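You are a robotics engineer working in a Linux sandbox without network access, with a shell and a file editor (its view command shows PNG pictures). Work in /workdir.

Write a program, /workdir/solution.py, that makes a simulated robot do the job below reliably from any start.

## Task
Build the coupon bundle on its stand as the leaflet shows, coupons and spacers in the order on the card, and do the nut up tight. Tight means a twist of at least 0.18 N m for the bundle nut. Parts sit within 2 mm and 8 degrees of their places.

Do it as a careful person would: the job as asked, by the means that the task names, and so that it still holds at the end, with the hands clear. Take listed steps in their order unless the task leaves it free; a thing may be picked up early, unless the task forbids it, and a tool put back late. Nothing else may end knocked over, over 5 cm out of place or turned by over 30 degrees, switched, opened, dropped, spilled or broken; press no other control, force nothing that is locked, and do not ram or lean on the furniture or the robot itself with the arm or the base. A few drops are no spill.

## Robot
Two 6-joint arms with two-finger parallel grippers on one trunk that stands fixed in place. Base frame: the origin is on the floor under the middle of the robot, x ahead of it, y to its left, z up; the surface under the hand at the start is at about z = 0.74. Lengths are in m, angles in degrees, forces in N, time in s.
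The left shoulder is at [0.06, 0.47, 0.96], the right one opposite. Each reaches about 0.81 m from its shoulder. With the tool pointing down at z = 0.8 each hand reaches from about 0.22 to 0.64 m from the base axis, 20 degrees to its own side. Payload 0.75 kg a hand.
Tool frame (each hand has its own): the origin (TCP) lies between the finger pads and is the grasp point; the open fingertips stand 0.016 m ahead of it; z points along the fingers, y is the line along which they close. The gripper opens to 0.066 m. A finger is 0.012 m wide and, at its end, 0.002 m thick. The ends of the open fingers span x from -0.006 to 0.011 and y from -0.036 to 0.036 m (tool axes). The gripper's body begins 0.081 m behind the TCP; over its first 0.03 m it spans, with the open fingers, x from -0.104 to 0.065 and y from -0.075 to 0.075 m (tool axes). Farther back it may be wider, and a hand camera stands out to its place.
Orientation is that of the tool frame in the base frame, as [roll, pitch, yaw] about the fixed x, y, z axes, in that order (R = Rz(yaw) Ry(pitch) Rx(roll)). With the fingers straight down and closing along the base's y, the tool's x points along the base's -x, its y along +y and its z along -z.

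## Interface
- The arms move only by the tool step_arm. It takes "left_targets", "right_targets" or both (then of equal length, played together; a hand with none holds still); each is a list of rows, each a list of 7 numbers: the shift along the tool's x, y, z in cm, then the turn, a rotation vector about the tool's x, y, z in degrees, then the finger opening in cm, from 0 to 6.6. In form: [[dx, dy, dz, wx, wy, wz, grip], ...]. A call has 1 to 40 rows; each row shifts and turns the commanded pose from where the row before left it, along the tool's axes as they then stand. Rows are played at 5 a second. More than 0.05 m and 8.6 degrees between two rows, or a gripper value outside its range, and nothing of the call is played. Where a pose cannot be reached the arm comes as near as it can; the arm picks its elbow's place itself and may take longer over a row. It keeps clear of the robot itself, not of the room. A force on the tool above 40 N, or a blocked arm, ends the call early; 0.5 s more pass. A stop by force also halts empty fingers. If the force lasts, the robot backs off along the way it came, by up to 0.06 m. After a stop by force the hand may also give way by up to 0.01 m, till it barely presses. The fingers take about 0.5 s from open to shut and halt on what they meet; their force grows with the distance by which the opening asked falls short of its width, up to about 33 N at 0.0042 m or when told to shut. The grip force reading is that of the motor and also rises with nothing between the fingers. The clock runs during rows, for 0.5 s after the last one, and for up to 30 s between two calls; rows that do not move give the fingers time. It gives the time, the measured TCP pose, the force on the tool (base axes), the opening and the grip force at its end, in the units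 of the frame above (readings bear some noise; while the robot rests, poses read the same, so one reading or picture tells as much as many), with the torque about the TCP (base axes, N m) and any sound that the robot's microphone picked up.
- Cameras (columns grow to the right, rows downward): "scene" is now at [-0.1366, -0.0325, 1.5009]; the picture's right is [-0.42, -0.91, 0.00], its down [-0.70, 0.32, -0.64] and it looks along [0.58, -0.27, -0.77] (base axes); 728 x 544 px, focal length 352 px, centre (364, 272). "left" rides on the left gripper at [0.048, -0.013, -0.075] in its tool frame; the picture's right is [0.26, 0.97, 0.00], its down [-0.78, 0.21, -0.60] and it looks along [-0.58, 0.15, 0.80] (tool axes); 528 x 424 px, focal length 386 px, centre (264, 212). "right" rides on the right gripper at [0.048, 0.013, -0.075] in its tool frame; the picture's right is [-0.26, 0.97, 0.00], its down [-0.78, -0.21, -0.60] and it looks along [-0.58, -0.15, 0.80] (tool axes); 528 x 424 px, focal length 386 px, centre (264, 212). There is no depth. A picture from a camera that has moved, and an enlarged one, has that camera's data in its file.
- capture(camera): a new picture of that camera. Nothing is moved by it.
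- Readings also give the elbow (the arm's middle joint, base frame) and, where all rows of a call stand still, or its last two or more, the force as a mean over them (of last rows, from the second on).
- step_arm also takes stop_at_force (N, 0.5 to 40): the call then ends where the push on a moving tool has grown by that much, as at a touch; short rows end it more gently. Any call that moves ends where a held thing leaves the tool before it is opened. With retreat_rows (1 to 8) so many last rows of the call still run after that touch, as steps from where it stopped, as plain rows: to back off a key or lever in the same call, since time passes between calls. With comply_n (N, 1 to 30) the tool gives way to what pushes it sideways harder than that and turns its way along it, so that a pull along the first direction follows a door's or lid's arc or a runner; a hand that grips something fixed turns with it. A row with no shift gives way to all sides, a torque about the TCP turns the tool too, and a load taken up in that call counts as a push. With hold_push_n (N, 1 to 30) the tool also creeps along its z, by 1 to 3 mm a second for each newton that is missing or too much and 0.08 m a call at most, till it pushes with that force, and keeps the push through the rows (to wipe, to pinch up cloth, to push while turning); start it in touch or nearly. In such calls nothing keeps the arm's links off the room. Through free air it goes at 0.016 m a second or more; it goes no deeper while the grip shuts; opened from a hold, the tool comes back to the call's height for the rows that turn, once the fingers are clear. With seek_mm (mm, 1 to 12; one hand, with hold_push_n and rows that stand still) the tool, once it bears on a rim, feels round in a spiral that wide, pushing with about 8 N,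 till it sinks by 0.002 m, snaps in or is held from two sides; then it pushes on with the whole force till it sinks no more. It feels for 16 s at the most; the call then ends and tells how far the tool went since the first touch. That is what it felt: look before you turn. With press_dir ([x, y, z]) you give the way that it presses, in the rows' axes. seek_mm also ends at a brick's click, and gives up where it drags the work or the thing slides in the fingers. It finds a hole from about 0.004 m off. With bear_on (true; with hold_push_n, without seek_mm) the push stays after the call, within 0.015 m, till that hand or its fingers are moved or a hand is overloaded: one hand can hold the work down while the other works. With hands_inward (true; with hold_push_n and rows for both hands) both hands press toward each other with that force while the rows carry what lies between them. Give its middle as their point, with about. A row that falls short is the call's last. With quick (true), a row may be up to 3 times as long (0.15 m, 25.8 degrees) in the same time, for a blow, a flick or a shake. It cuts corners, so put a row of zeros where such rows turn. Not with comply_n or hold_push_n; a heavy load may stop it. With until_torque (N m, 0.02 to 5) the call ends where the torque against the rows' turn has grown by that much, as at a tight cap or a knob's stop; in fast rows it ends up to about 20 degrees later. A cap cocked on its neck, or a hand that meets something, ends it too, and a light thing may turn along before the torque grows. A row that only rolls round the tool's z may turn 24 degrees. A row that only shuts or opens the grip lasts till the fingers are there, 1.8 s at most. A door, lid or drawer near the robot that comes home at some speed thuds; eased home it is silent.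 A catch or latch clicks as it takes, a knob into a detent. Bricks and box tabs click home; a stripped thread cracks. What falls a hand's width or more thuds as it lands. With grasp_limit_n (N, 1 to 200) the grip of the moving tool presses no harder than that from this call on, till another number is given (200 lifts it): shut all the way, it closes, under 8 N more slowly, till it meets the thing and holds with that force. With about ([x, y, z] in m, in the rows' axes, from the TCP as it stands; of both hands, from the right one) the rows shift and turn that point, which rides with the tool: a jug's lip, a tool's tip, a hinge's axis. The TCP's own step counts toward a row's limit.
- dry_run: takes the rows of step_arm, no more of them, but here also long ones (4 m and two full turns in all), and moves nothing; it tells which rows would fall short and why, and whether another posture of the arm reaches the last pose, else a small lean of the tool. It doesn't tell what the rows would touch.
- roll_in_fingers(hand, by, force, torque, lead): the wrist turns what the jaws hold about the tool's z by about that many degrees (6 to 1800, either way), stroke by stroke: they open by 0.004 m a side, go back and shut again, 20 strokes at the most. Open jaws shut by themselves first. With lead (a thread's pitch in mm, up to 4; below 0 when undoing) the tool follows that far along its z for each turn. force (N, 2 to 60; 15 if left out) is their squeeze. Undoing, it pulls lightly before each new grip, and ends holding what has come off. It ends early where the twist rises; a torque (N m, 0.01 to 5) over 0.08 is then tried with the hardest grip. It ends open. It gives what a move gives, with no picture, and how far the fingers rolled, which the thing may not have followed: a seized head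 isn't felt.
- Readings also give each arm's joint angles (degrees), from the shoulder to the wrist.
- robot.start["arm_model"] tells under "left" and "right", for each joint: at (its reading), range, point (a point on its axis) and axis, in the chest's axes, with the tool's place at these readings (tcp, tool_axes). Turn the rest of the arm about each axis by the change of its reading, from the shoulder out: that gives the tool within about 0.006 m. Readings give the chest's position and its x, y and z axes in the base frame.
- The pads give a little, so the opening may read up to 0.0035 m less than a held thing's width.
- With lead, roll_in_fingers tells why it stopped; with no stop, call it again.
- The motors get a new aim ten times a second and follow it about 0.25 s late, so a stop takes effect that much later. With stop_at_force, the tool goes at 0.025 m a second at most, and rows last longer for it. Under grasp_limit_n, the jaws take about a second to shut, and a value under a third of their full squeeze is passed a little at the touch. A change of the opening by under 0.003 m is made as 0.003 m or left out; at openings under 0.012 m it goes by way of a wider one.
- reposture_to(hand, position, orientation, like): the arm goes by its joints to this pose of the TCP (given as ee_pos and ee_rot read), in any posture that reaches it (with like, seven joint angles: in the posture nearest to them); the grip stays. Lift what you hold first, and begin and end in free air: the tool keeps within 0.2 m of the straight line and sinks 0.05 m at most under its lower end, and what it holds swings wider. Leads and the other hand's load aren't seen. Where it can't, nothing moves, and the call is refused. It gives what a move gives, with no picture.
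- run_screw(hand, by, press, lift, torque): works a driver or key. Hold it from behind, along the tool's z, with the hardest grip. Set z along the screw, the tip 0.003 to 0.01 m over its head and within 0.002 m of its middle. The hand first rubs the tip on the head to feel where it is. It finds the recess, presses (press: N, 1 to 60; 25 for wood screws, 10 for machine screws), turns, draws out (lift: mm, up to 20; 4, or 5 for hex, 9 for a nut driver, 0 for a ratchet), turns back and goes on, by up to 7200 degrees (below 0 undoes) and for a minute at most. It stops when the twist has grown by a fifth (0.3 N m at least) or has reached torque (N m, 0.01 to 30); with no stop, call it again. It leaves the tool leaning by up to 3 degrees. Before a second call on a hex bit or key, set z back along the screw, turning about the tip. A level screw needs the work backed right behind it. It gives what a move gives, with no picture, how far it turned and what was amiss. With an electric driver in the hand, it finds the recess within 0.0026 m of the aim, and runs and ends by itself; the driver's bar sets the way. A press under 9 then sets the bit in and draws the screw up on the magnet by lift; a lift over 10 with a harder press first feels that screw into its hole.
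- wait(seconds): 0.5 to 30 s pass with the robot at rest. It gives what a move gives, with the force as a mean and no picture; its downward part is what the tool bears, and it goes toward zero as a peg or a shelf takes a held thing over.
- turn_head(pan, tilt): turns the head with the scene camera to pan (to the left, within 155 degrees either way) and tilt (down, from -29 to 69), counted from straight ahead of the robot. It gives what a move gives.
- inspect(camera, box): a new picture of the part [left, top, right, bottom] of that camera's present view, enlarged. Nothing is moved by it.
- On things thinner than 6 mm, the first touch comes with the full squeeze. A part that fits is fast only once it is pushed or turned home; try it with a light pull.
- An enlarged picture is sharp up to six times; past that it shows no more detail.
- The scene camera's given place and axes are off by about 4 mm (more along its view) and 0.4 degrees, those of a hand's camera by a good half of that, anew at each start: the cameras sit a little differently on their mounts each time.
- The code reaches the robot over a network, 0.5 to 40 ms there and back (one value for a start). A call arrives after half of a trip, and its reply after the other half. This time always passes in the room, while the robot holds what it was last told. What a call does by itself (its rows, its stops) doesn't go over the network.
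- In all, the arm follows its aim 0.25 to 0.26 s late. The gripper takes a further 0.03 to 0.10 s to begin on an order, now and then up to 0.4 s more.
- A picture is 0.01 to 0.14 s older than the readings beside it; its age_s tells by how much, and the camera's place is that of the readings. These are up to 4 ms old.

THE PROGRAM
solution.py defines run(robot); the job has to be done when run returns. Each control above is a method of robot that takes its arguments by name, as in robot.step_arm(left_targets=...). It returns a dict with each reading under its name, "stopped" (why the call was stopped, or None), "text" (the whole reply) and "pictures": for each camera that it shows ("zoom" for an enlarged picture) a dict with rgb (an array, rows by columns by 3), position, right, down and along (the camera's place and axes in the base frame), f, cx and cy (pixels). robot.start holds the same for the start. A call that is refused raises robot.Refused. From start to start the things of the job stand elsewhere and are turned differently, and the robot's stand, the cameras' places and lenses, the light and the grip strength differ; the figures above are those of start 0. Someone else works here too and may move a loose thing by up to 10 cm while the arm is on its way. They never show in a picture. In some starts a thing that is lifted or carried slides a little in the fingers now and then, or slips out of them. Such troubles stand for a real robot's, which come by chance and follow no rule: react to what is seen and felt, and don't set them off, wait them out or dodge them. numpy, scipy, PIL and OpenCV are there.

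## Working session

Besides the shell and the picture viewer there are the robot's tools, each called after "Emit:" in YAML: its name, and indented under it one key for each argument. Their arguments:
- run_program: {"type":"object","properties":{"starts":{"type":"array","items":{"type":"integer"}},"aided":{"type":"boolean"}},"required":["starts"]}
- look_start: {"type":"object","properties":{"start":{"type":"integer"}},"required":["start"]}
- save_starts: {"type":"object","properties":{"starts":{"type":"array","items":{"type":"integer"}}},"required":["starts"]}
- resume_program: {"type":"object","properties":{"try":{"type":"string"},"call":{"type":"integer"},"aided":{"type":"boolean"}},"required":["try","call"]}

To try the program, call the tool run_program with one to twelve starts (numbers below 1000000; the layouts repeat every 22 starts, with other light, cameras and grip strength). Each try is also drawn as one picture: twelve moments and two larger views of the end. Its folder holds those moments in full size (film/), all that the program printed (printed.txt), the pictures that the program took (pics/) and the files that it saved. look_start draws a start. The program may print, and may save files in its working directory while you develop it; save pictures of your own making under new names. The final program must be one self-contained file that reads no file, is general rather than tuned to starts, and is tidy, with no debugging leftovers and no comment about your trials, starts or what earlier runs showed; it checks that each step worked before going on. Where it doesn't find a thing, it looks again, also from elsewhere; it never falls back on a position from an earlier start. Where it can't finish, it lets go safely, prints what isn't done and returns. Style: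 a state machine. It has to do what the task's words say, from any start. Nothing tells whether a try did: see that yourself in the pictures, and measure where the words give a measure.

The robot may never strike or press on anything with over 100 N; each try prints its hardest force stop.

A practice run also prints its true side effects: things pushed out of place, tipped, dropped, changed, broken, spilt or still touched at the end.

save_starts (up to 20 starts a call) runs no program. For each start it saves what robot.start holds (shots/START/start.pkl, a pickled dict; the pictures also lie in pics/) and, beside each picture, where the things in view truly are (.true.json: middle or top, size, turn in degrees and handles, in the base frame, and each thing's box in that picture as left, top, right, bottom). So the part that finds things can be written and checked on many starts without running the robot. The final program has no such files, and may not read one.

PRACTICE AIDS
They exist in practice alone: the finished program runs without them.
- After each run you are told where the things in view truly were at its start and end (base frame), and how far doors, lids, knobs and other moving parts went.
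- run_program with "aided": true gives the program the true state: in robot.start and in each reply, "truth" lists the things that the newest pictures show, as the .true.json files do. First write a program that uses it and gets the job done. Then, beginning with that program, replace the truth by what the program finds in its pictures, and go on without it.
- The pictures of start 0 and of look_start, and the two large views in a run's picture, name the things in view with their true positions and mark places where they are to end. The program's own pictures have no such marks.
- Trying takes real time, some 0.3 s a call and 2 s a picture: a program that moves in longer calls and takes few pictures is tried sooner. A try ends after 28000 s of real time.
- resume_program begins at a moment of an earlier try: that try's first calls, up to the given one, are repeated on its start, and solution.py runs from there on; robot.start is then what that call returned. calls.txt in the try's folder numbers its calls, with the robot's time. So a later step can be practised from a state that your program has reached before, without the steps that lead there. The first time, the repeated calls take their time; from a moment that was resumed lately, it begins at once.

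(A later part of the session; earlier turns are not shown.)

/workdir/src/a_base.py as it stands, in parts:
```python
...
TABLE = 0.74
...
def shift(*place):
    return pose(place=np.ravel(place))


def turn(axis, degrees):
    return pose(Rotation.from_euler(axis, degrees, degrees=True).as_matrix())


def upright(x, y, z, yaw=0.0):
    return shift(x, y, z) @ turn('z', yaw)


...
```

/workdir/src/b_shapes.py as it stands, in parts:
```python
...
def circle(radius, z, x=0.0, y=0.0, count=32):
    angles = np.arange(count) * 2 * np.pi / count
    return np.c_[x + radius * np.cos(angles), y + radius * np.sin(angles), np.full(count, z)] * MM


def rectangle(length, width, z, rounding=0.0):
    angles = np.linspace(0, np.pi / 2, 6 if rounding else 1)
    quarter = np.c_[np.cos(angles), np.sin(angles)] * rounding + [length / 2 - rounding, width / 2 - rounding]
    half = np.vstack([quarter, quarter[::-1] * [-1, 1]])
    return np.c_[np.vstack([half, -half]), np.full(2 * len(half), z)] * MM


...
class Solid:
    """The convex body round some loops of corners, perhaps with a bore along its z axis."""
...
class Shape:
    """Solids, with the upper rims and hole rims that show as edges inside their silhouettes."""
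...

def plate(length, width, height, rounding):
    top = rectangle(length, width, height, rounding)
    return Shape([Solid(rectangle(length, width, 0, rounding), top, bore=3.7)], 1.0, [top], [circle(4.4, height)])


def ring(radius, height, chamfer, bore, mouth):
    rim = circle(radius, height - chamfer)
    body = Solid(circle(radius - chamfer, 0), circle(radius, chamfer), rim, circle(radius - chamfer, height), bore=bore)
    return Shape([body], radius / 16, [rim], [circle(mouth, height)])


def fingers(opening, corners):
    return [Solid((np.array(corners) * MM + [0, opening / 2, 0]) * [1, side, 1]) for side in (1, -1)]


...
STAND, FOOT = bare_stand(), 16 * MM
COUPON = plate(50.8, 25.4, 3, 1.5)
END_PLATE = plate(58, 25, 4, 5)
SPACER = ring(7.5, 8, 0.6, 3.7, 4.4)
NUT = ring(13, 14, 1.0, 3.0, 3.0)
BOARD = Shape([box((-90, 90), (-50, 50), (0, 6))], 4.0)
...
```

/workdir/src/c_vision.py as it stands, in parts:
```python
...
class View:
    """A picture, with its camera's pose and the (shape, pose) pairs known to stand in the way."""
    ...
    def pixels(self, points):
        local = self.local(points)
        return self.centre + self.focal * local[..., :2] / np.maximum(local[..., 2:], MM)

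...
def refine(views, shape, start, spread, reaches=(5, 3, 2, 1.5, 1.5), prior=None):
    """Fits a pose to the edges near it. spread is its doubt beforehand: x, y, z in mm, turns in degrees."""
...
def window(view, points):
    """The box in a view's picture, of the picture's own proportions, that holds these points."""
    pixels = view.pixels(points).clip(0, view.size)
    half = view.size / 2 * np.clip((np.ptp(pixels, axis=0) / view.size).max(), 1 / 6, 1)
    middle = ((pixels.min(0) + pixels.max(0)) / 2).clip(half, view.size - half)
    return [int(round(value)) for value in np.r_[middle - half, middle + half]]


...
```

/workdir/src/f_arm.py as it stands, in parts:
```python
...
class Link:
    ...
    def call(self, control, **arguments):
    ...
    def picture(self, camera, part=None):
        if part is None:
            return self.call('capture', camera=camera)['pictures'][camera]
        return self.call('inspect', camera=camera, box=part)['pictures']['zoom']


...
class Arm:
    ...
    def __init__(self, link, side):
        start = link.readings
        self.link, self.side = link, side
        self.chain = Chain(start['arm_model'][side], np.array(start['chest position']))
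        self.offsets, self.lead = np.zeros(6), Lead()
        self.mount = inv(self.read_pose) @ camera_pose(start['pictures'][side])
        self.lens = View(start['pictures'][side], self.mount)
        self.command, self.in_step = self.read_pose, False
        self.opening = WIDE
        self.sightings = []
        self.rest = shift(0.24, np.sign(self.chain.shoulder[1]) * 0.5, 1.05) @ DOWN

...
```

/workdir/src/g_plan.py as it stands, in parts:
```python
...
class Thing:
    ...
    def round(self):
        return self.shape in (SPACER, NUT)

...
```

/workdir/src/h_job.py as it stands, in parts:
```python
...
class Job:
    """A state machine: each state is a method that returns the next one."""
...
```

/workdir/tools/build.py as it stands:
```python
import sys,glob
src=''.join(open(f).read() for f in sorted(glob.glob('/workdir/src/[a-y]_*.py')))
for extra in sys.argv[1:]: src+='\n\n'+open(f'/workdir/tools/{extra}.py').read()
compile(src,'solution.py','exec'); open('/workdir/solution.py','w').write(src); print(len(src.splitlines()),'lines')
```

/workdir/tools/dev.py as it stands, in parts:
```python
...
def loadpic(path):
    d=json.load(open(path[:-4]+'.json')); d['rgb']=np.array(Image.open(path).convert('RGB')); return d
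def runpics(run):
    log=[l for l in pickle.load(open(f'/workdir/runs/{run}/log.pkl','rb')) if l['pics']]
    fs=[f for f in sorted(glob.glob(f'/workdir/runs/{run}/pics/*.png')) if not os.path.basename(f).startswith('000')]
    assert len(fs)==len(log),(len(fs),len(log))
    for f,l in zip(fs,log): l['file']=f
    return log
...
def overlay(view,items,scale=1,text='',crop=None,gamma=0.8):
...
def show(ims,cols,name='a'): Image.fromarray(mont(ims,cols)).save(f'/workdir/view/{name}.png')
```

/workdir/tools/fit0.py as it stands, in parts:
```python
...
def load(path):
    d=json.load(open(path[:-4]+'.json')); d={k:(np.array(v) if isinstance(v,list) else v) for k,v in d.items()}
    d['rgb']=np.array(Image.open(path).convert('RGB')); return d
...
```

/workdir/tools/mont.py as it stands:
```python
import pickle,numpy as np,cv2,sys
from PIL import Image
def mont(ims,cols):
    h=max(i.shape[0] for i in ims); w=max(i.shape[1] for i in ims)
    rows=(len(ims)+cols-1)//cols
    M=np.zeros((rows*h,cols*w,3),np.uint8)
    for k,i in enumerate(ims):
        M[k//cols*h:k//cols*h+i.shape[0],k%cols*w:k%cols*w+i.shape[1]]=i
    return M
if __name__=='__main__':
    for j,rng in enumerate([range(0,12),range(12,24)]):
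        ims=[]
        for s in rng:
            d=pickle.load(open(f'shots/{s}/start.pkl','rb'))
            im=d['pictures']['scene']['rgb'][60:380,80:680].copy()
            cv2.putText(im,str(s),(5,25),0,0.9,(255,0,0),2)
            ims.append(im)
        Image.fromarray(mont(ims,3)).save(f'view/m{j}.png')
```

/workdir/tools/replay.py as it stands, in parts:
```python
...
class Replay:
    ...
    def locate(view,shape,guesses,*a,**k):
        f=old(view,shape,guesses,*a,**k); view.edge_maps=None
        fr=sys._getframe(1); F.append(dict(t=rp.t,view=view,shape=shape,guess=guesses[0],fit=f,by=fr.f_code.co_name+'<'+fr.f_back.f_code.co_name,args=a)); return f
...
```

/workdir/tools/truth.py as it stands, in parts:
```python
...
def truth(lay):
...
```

View /workdir/view/a.png

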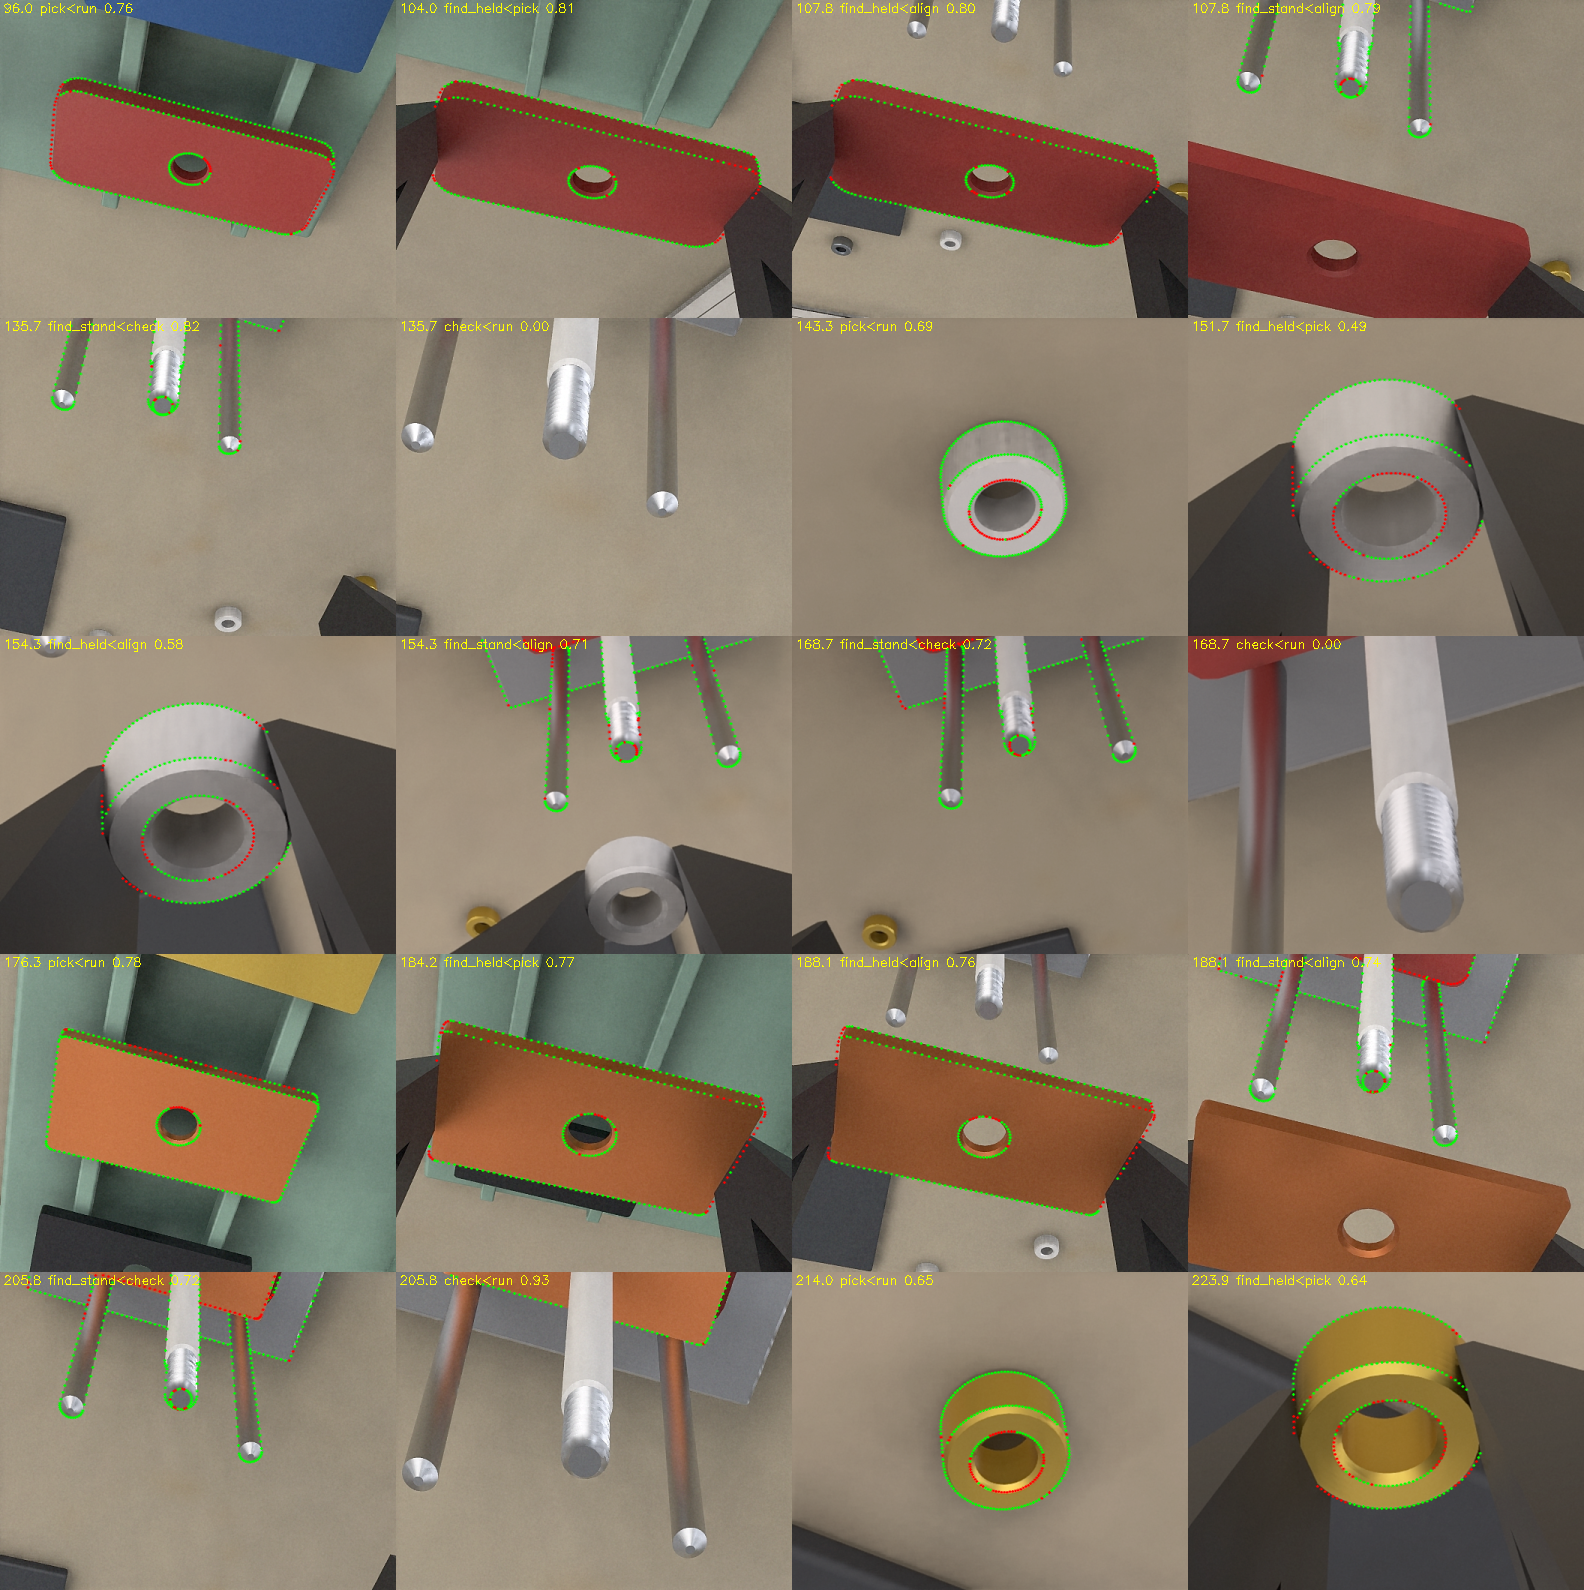

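```bash
cd /workdir; cat > tools/cal_parts.py <<'E'
exec(open('/workdir/tools/replay.py').read().split("if __name__=='__main__':\n    F,job")[0])
def plate2(g):
    L,W,H,R=g['L'],g['W'],g['H'],g['R']; top=rectangle(L,W,H,R)
    return Shape([Solid(rectangle(L,W,0,R),top,bore=g['m'])],1.0,[top],[circle(g['m'],H),circle(g['b'],H-g['d'])])
def ring2(g):
    r,h,c=g['r'],g['H'],g['c']; rim=circle(r,h-c)
    return Shape([Solid(circle(r-c,0),circle(r,c),rim,circle(r-c,h),bore=g['m'])],r/16,[rim,circle(r-c,h)],[circle(g['m'],h),circle(g['b'],h-g['d'])])
D={'end':(plate2,dict(L=58,W=25,H=4,R=5,m=4.4,b=3.7,d=.7)),'coupon':(plate2,dict(L=50.8,W=25.4,H=3,R=1.5,m=4.4,b=3.7,d=.7)),'spacer':(ring2,dict(r=7.5,H=8,c=.6,m=4.4,b=3.7,d=.7)),'nut':(ring2,dict(r=13,H=14,c=1,m=3.2,b=3,d=.2))}
V={k:[] for k in D}; SP=[10,10,10,4,4,5]
for s in(5,11,24,29):
    T,model=pickle.load(open(f'/workdir/runs/013_start{s}/truth.pkl','rb'))
    for l in runpics(f'013_start{s}'):
        if l['name']!='inspect': continue
        k=[k for k in D if k in l['tag']][0]; v=View(loadpic(l['file'])); sh=D[k][0](D[k][1])
        t=min([t for t in T if t['name']==l['tag']],key=lambda t:norm(v.pixels(t['centre'])-v.size/2)); P=upright(*t['centre'],t['yaw'])@shift(0,0,-sh.height/2)
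        f=locate(v,sh,[P@shift(0,0,z)@turn('z',a) for z in(-.008,0,.008) for a in((-4,0,4) if k in('end','coupon') else (0,))],0.025,SP,5); v.edge_maps=None
        if f.score>0.45 and f.count>150: V[k].append((v,f.pose))
for k,(mk,g) in D.items():
    V[k]=V[k][:10]; print(k,len(V[k]))
    def sc(g):
        sh=mk(g); F=[refine([v],sh,p,SP,(2,1.5,1.5)) for v,p in V[k]]; return np.mean([f.score for f in F]),F
    best,F=sc(g)
    for rnd,st in enumerate((.2,.1,.1,.05)):
        for p in list(g)[1:]:
            for sg in(1,-1):
                while True:
                    g2={**g,p:g[p]+sg*st*(3 if p=='R' else 1)}
                    if g2[p]<0.01: break
                    s2,F2=sc(g2)
                    if s2<=best: break
                    best,g,F=s2,g2,F2; V[k]=[(v,f.pose) for (v,_),f in zip(V[k],F)]
    print(k,round(best,3),{a:round(b,2) for a,b in g.items()}); D[k]=(mk,g)
show([overlay(v,[(D[k][0](D[k][1]),p)],.75) for k in D for v,p in V[k][:4]],4)
E
time python3 tools/cal_parts.py
```

```text
end 6
end 0.811 {'L': 58, 'W': 25.45, 'H': 3.7, 'R': 4.4, 'm': 4.4, 'b': 3.65, 'd': 0.65}
coupon 6
coupon 0.841 {'L': 50.8, 'W': 25.3, 'H': 3, 'R': 1.35, 'm': 4.4, 'b': 3.65, 'd': 0.8}
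spacer 10
spacer 0.76 {'r': 7.5, 'H': 7.8, 'c': 0.6, 'm': 4.45, 'b': 3.7, 'd': 0.7}
nut 1
nut 0.9 {'r': 13, 'H': 11.35, 'c': 1.1, 'm': 3.2, 'b': 3.2, 'd': 0.1}
real	0m13.421s
user	0m13.258s
sys	0m0.308s
```

View /workdir/view/a.png

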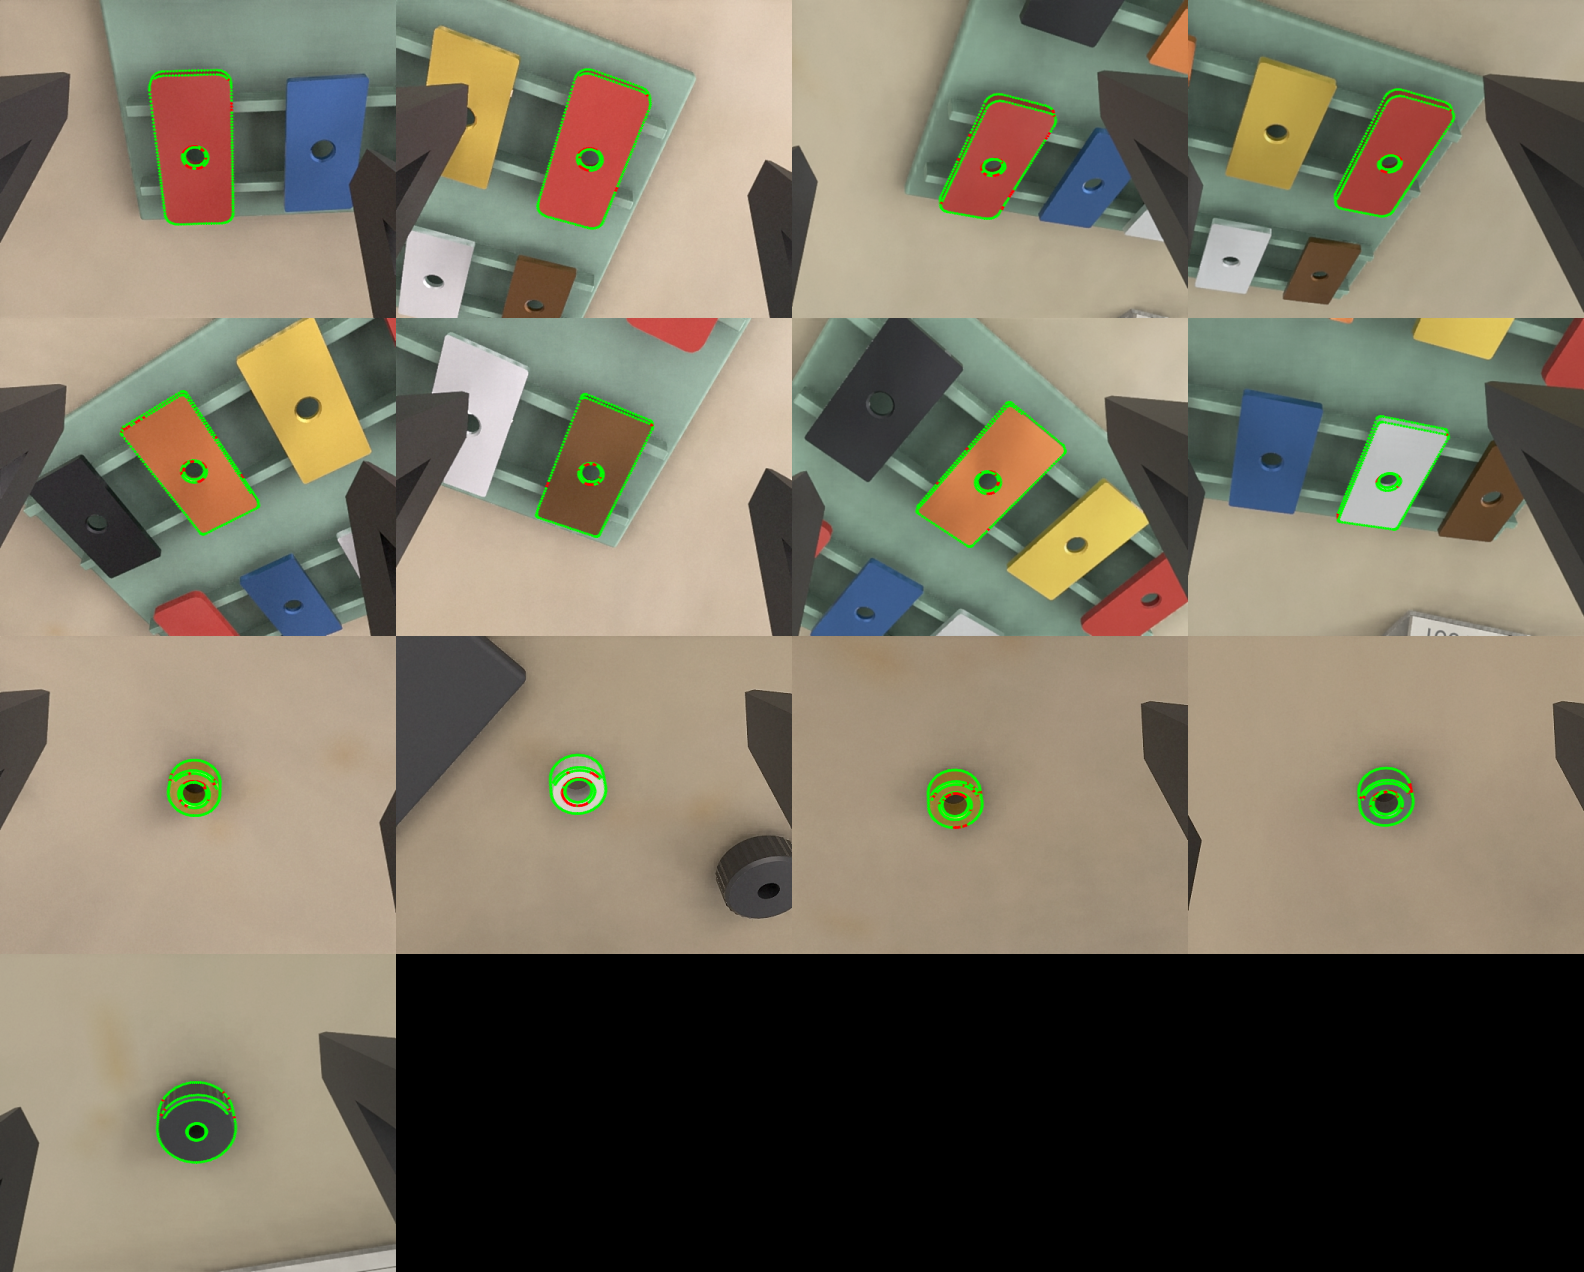

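```bash
cd /workdir; cat > /tmp/a.py <<'E'
exec(open('/workdir/tools/dev.py').read())
ims=[]
for s in(22,23,25,27,30,31):
    L=runpics(f'012_start{s}'); V=[View(loadpic(l['file'])) for l in L if l['tag']=='tile']
    X,Y=np.meshgrid(np.arange(0.9,0.18,-0.001),np.arange(0.6,-0.8,-0.001),indexing='ij'); P=np.dstack([X,Y,np.full_like(X,0.745)])
    best=np.zeros(X.shape); out=np.zeros((*X.shape,3),np.uint8)
    for v in V:
        U=v.pixels(P); d=np.minimum(U,v.size-U).min(-1); im=cv2.remap(v.rgb,U.astype(np.float32),None,cv2.INTER_LINEAR); k=d>best; out[k]=im[k]; best[k]=d[k]
    ims.append(cv2.resize(out,None,fx=.6,fy=.6,interpolation=cv2.INTER_AREA)); print(V[0].eye,V[0].focal)
show(ims,2)
E
python3 /tmp/a.py
```

```text
[-0.124 -0.007  1.511] 1474.4
[-0.124 -0.007  1.511] 1474.8
[-0.123 -0.007  1.511] 1473.3
[-0.124 -0.007  1.511] 1470.9
[-0.123 -0.007  1.511] 1473.9
[-0.123 -0.007  1.511] 1470.0
```

View /workdir/view/a.png

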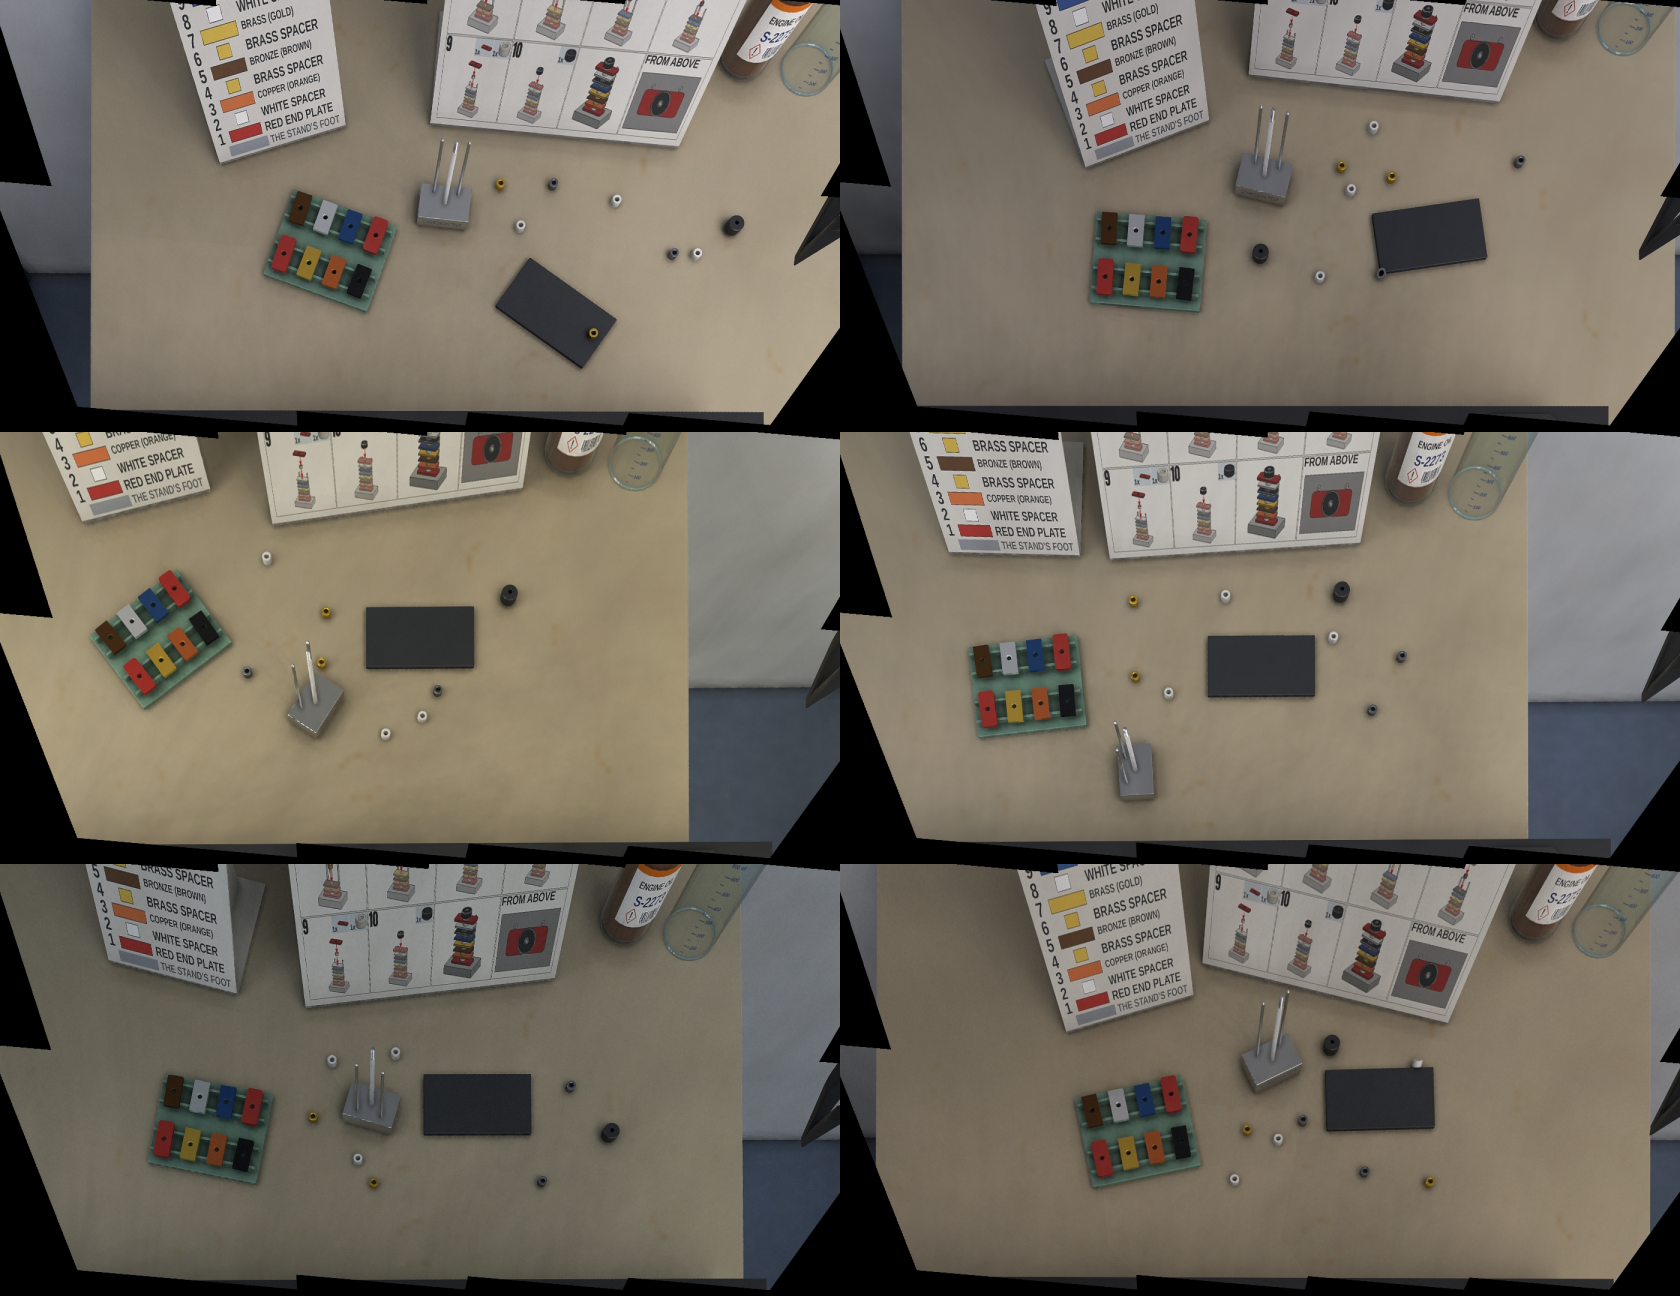

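```bash
cd /workdir; python3 - <<'E'
s=open('src/b_shapes.py').read()
a=s.index('def plate('); b=s.index('def fingers(')
s=s[:a]+'''def plate(length, width, height, rounding):
    top = rectangle(length, width, height, rounding)
    body = Solid(rectangle(length, width, 0, rounding), top, bore=4.4)
    return Shape([body], 1.0, [top], [circle(4.4, height), circle(3.7, height - 0.7)])


def ring(radius, height, chamfer, *mouth):
    """A chamfered ring. mouth gives the radius and depth of each circle at the top of its hole."""
    rims = [circle(radius, height - chamfer), circle(radius - chamfer, height)]
    body = Solid(circle(radius - chamfer, 0), circle(radius, chamfer), *rims, bore=mouth[0][0])
    return Shape([body], radius / 16, rims, [circle(size, height - depth) for size, depth in mouth])


'''+s[b:]
s=s.replace("COUPON = plate(50.8, 25.4, 3, 1.5)","COUPON = plate(50.8, 25.4, 3, 1.4)").replace("plate(58, 25, 4, 5)","plate(58, 25.4, 4, 4.5)").replace("ring(7.5, 8, 0.6, 3.7, 4.4)","ring(7.5, 8, 0.6, (4.4, 0), (3.7, 0.7))").replace("ring(13, 14, 1.0, 3.0, 3.0)","ring(13, 14, 1.0, (3.2, 0))")
open('src/b_shapes.py','w').write(s)
s=open('src/f_arm.py').read()
s=s.replace("np.sign(self.chain.shoulder[1]) * 0.5, 1.05)","np.sign(self.chain.shoulder[1]) * 0.55, 1.05)")
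open('src/f_arm.py','w').write(s)
E
cat > tools/p_survey.py <<'E'
def probe(self):
    self.link.call('turn_head',pan=-5,tilt=43)
    v=View(self.link.picture('scene'))
    for x,y in itertools.product((0.36,0.65),(0.36,0.02,-0.32,-0.62)):
        self.link.picture('scene',window(v,np.array([[x+a,y+b,TABLE] for a in(-.17,.17) for b in(-.18,.18)])))
    self.link.picture('scene',window(v,np.array([[.75,y,z] for y in(-.15,.6) for z in(.74,1.02)])))
Job.survey=probe
E
python3 tools/build.py p_survey record
```

```text
1108 lines
```

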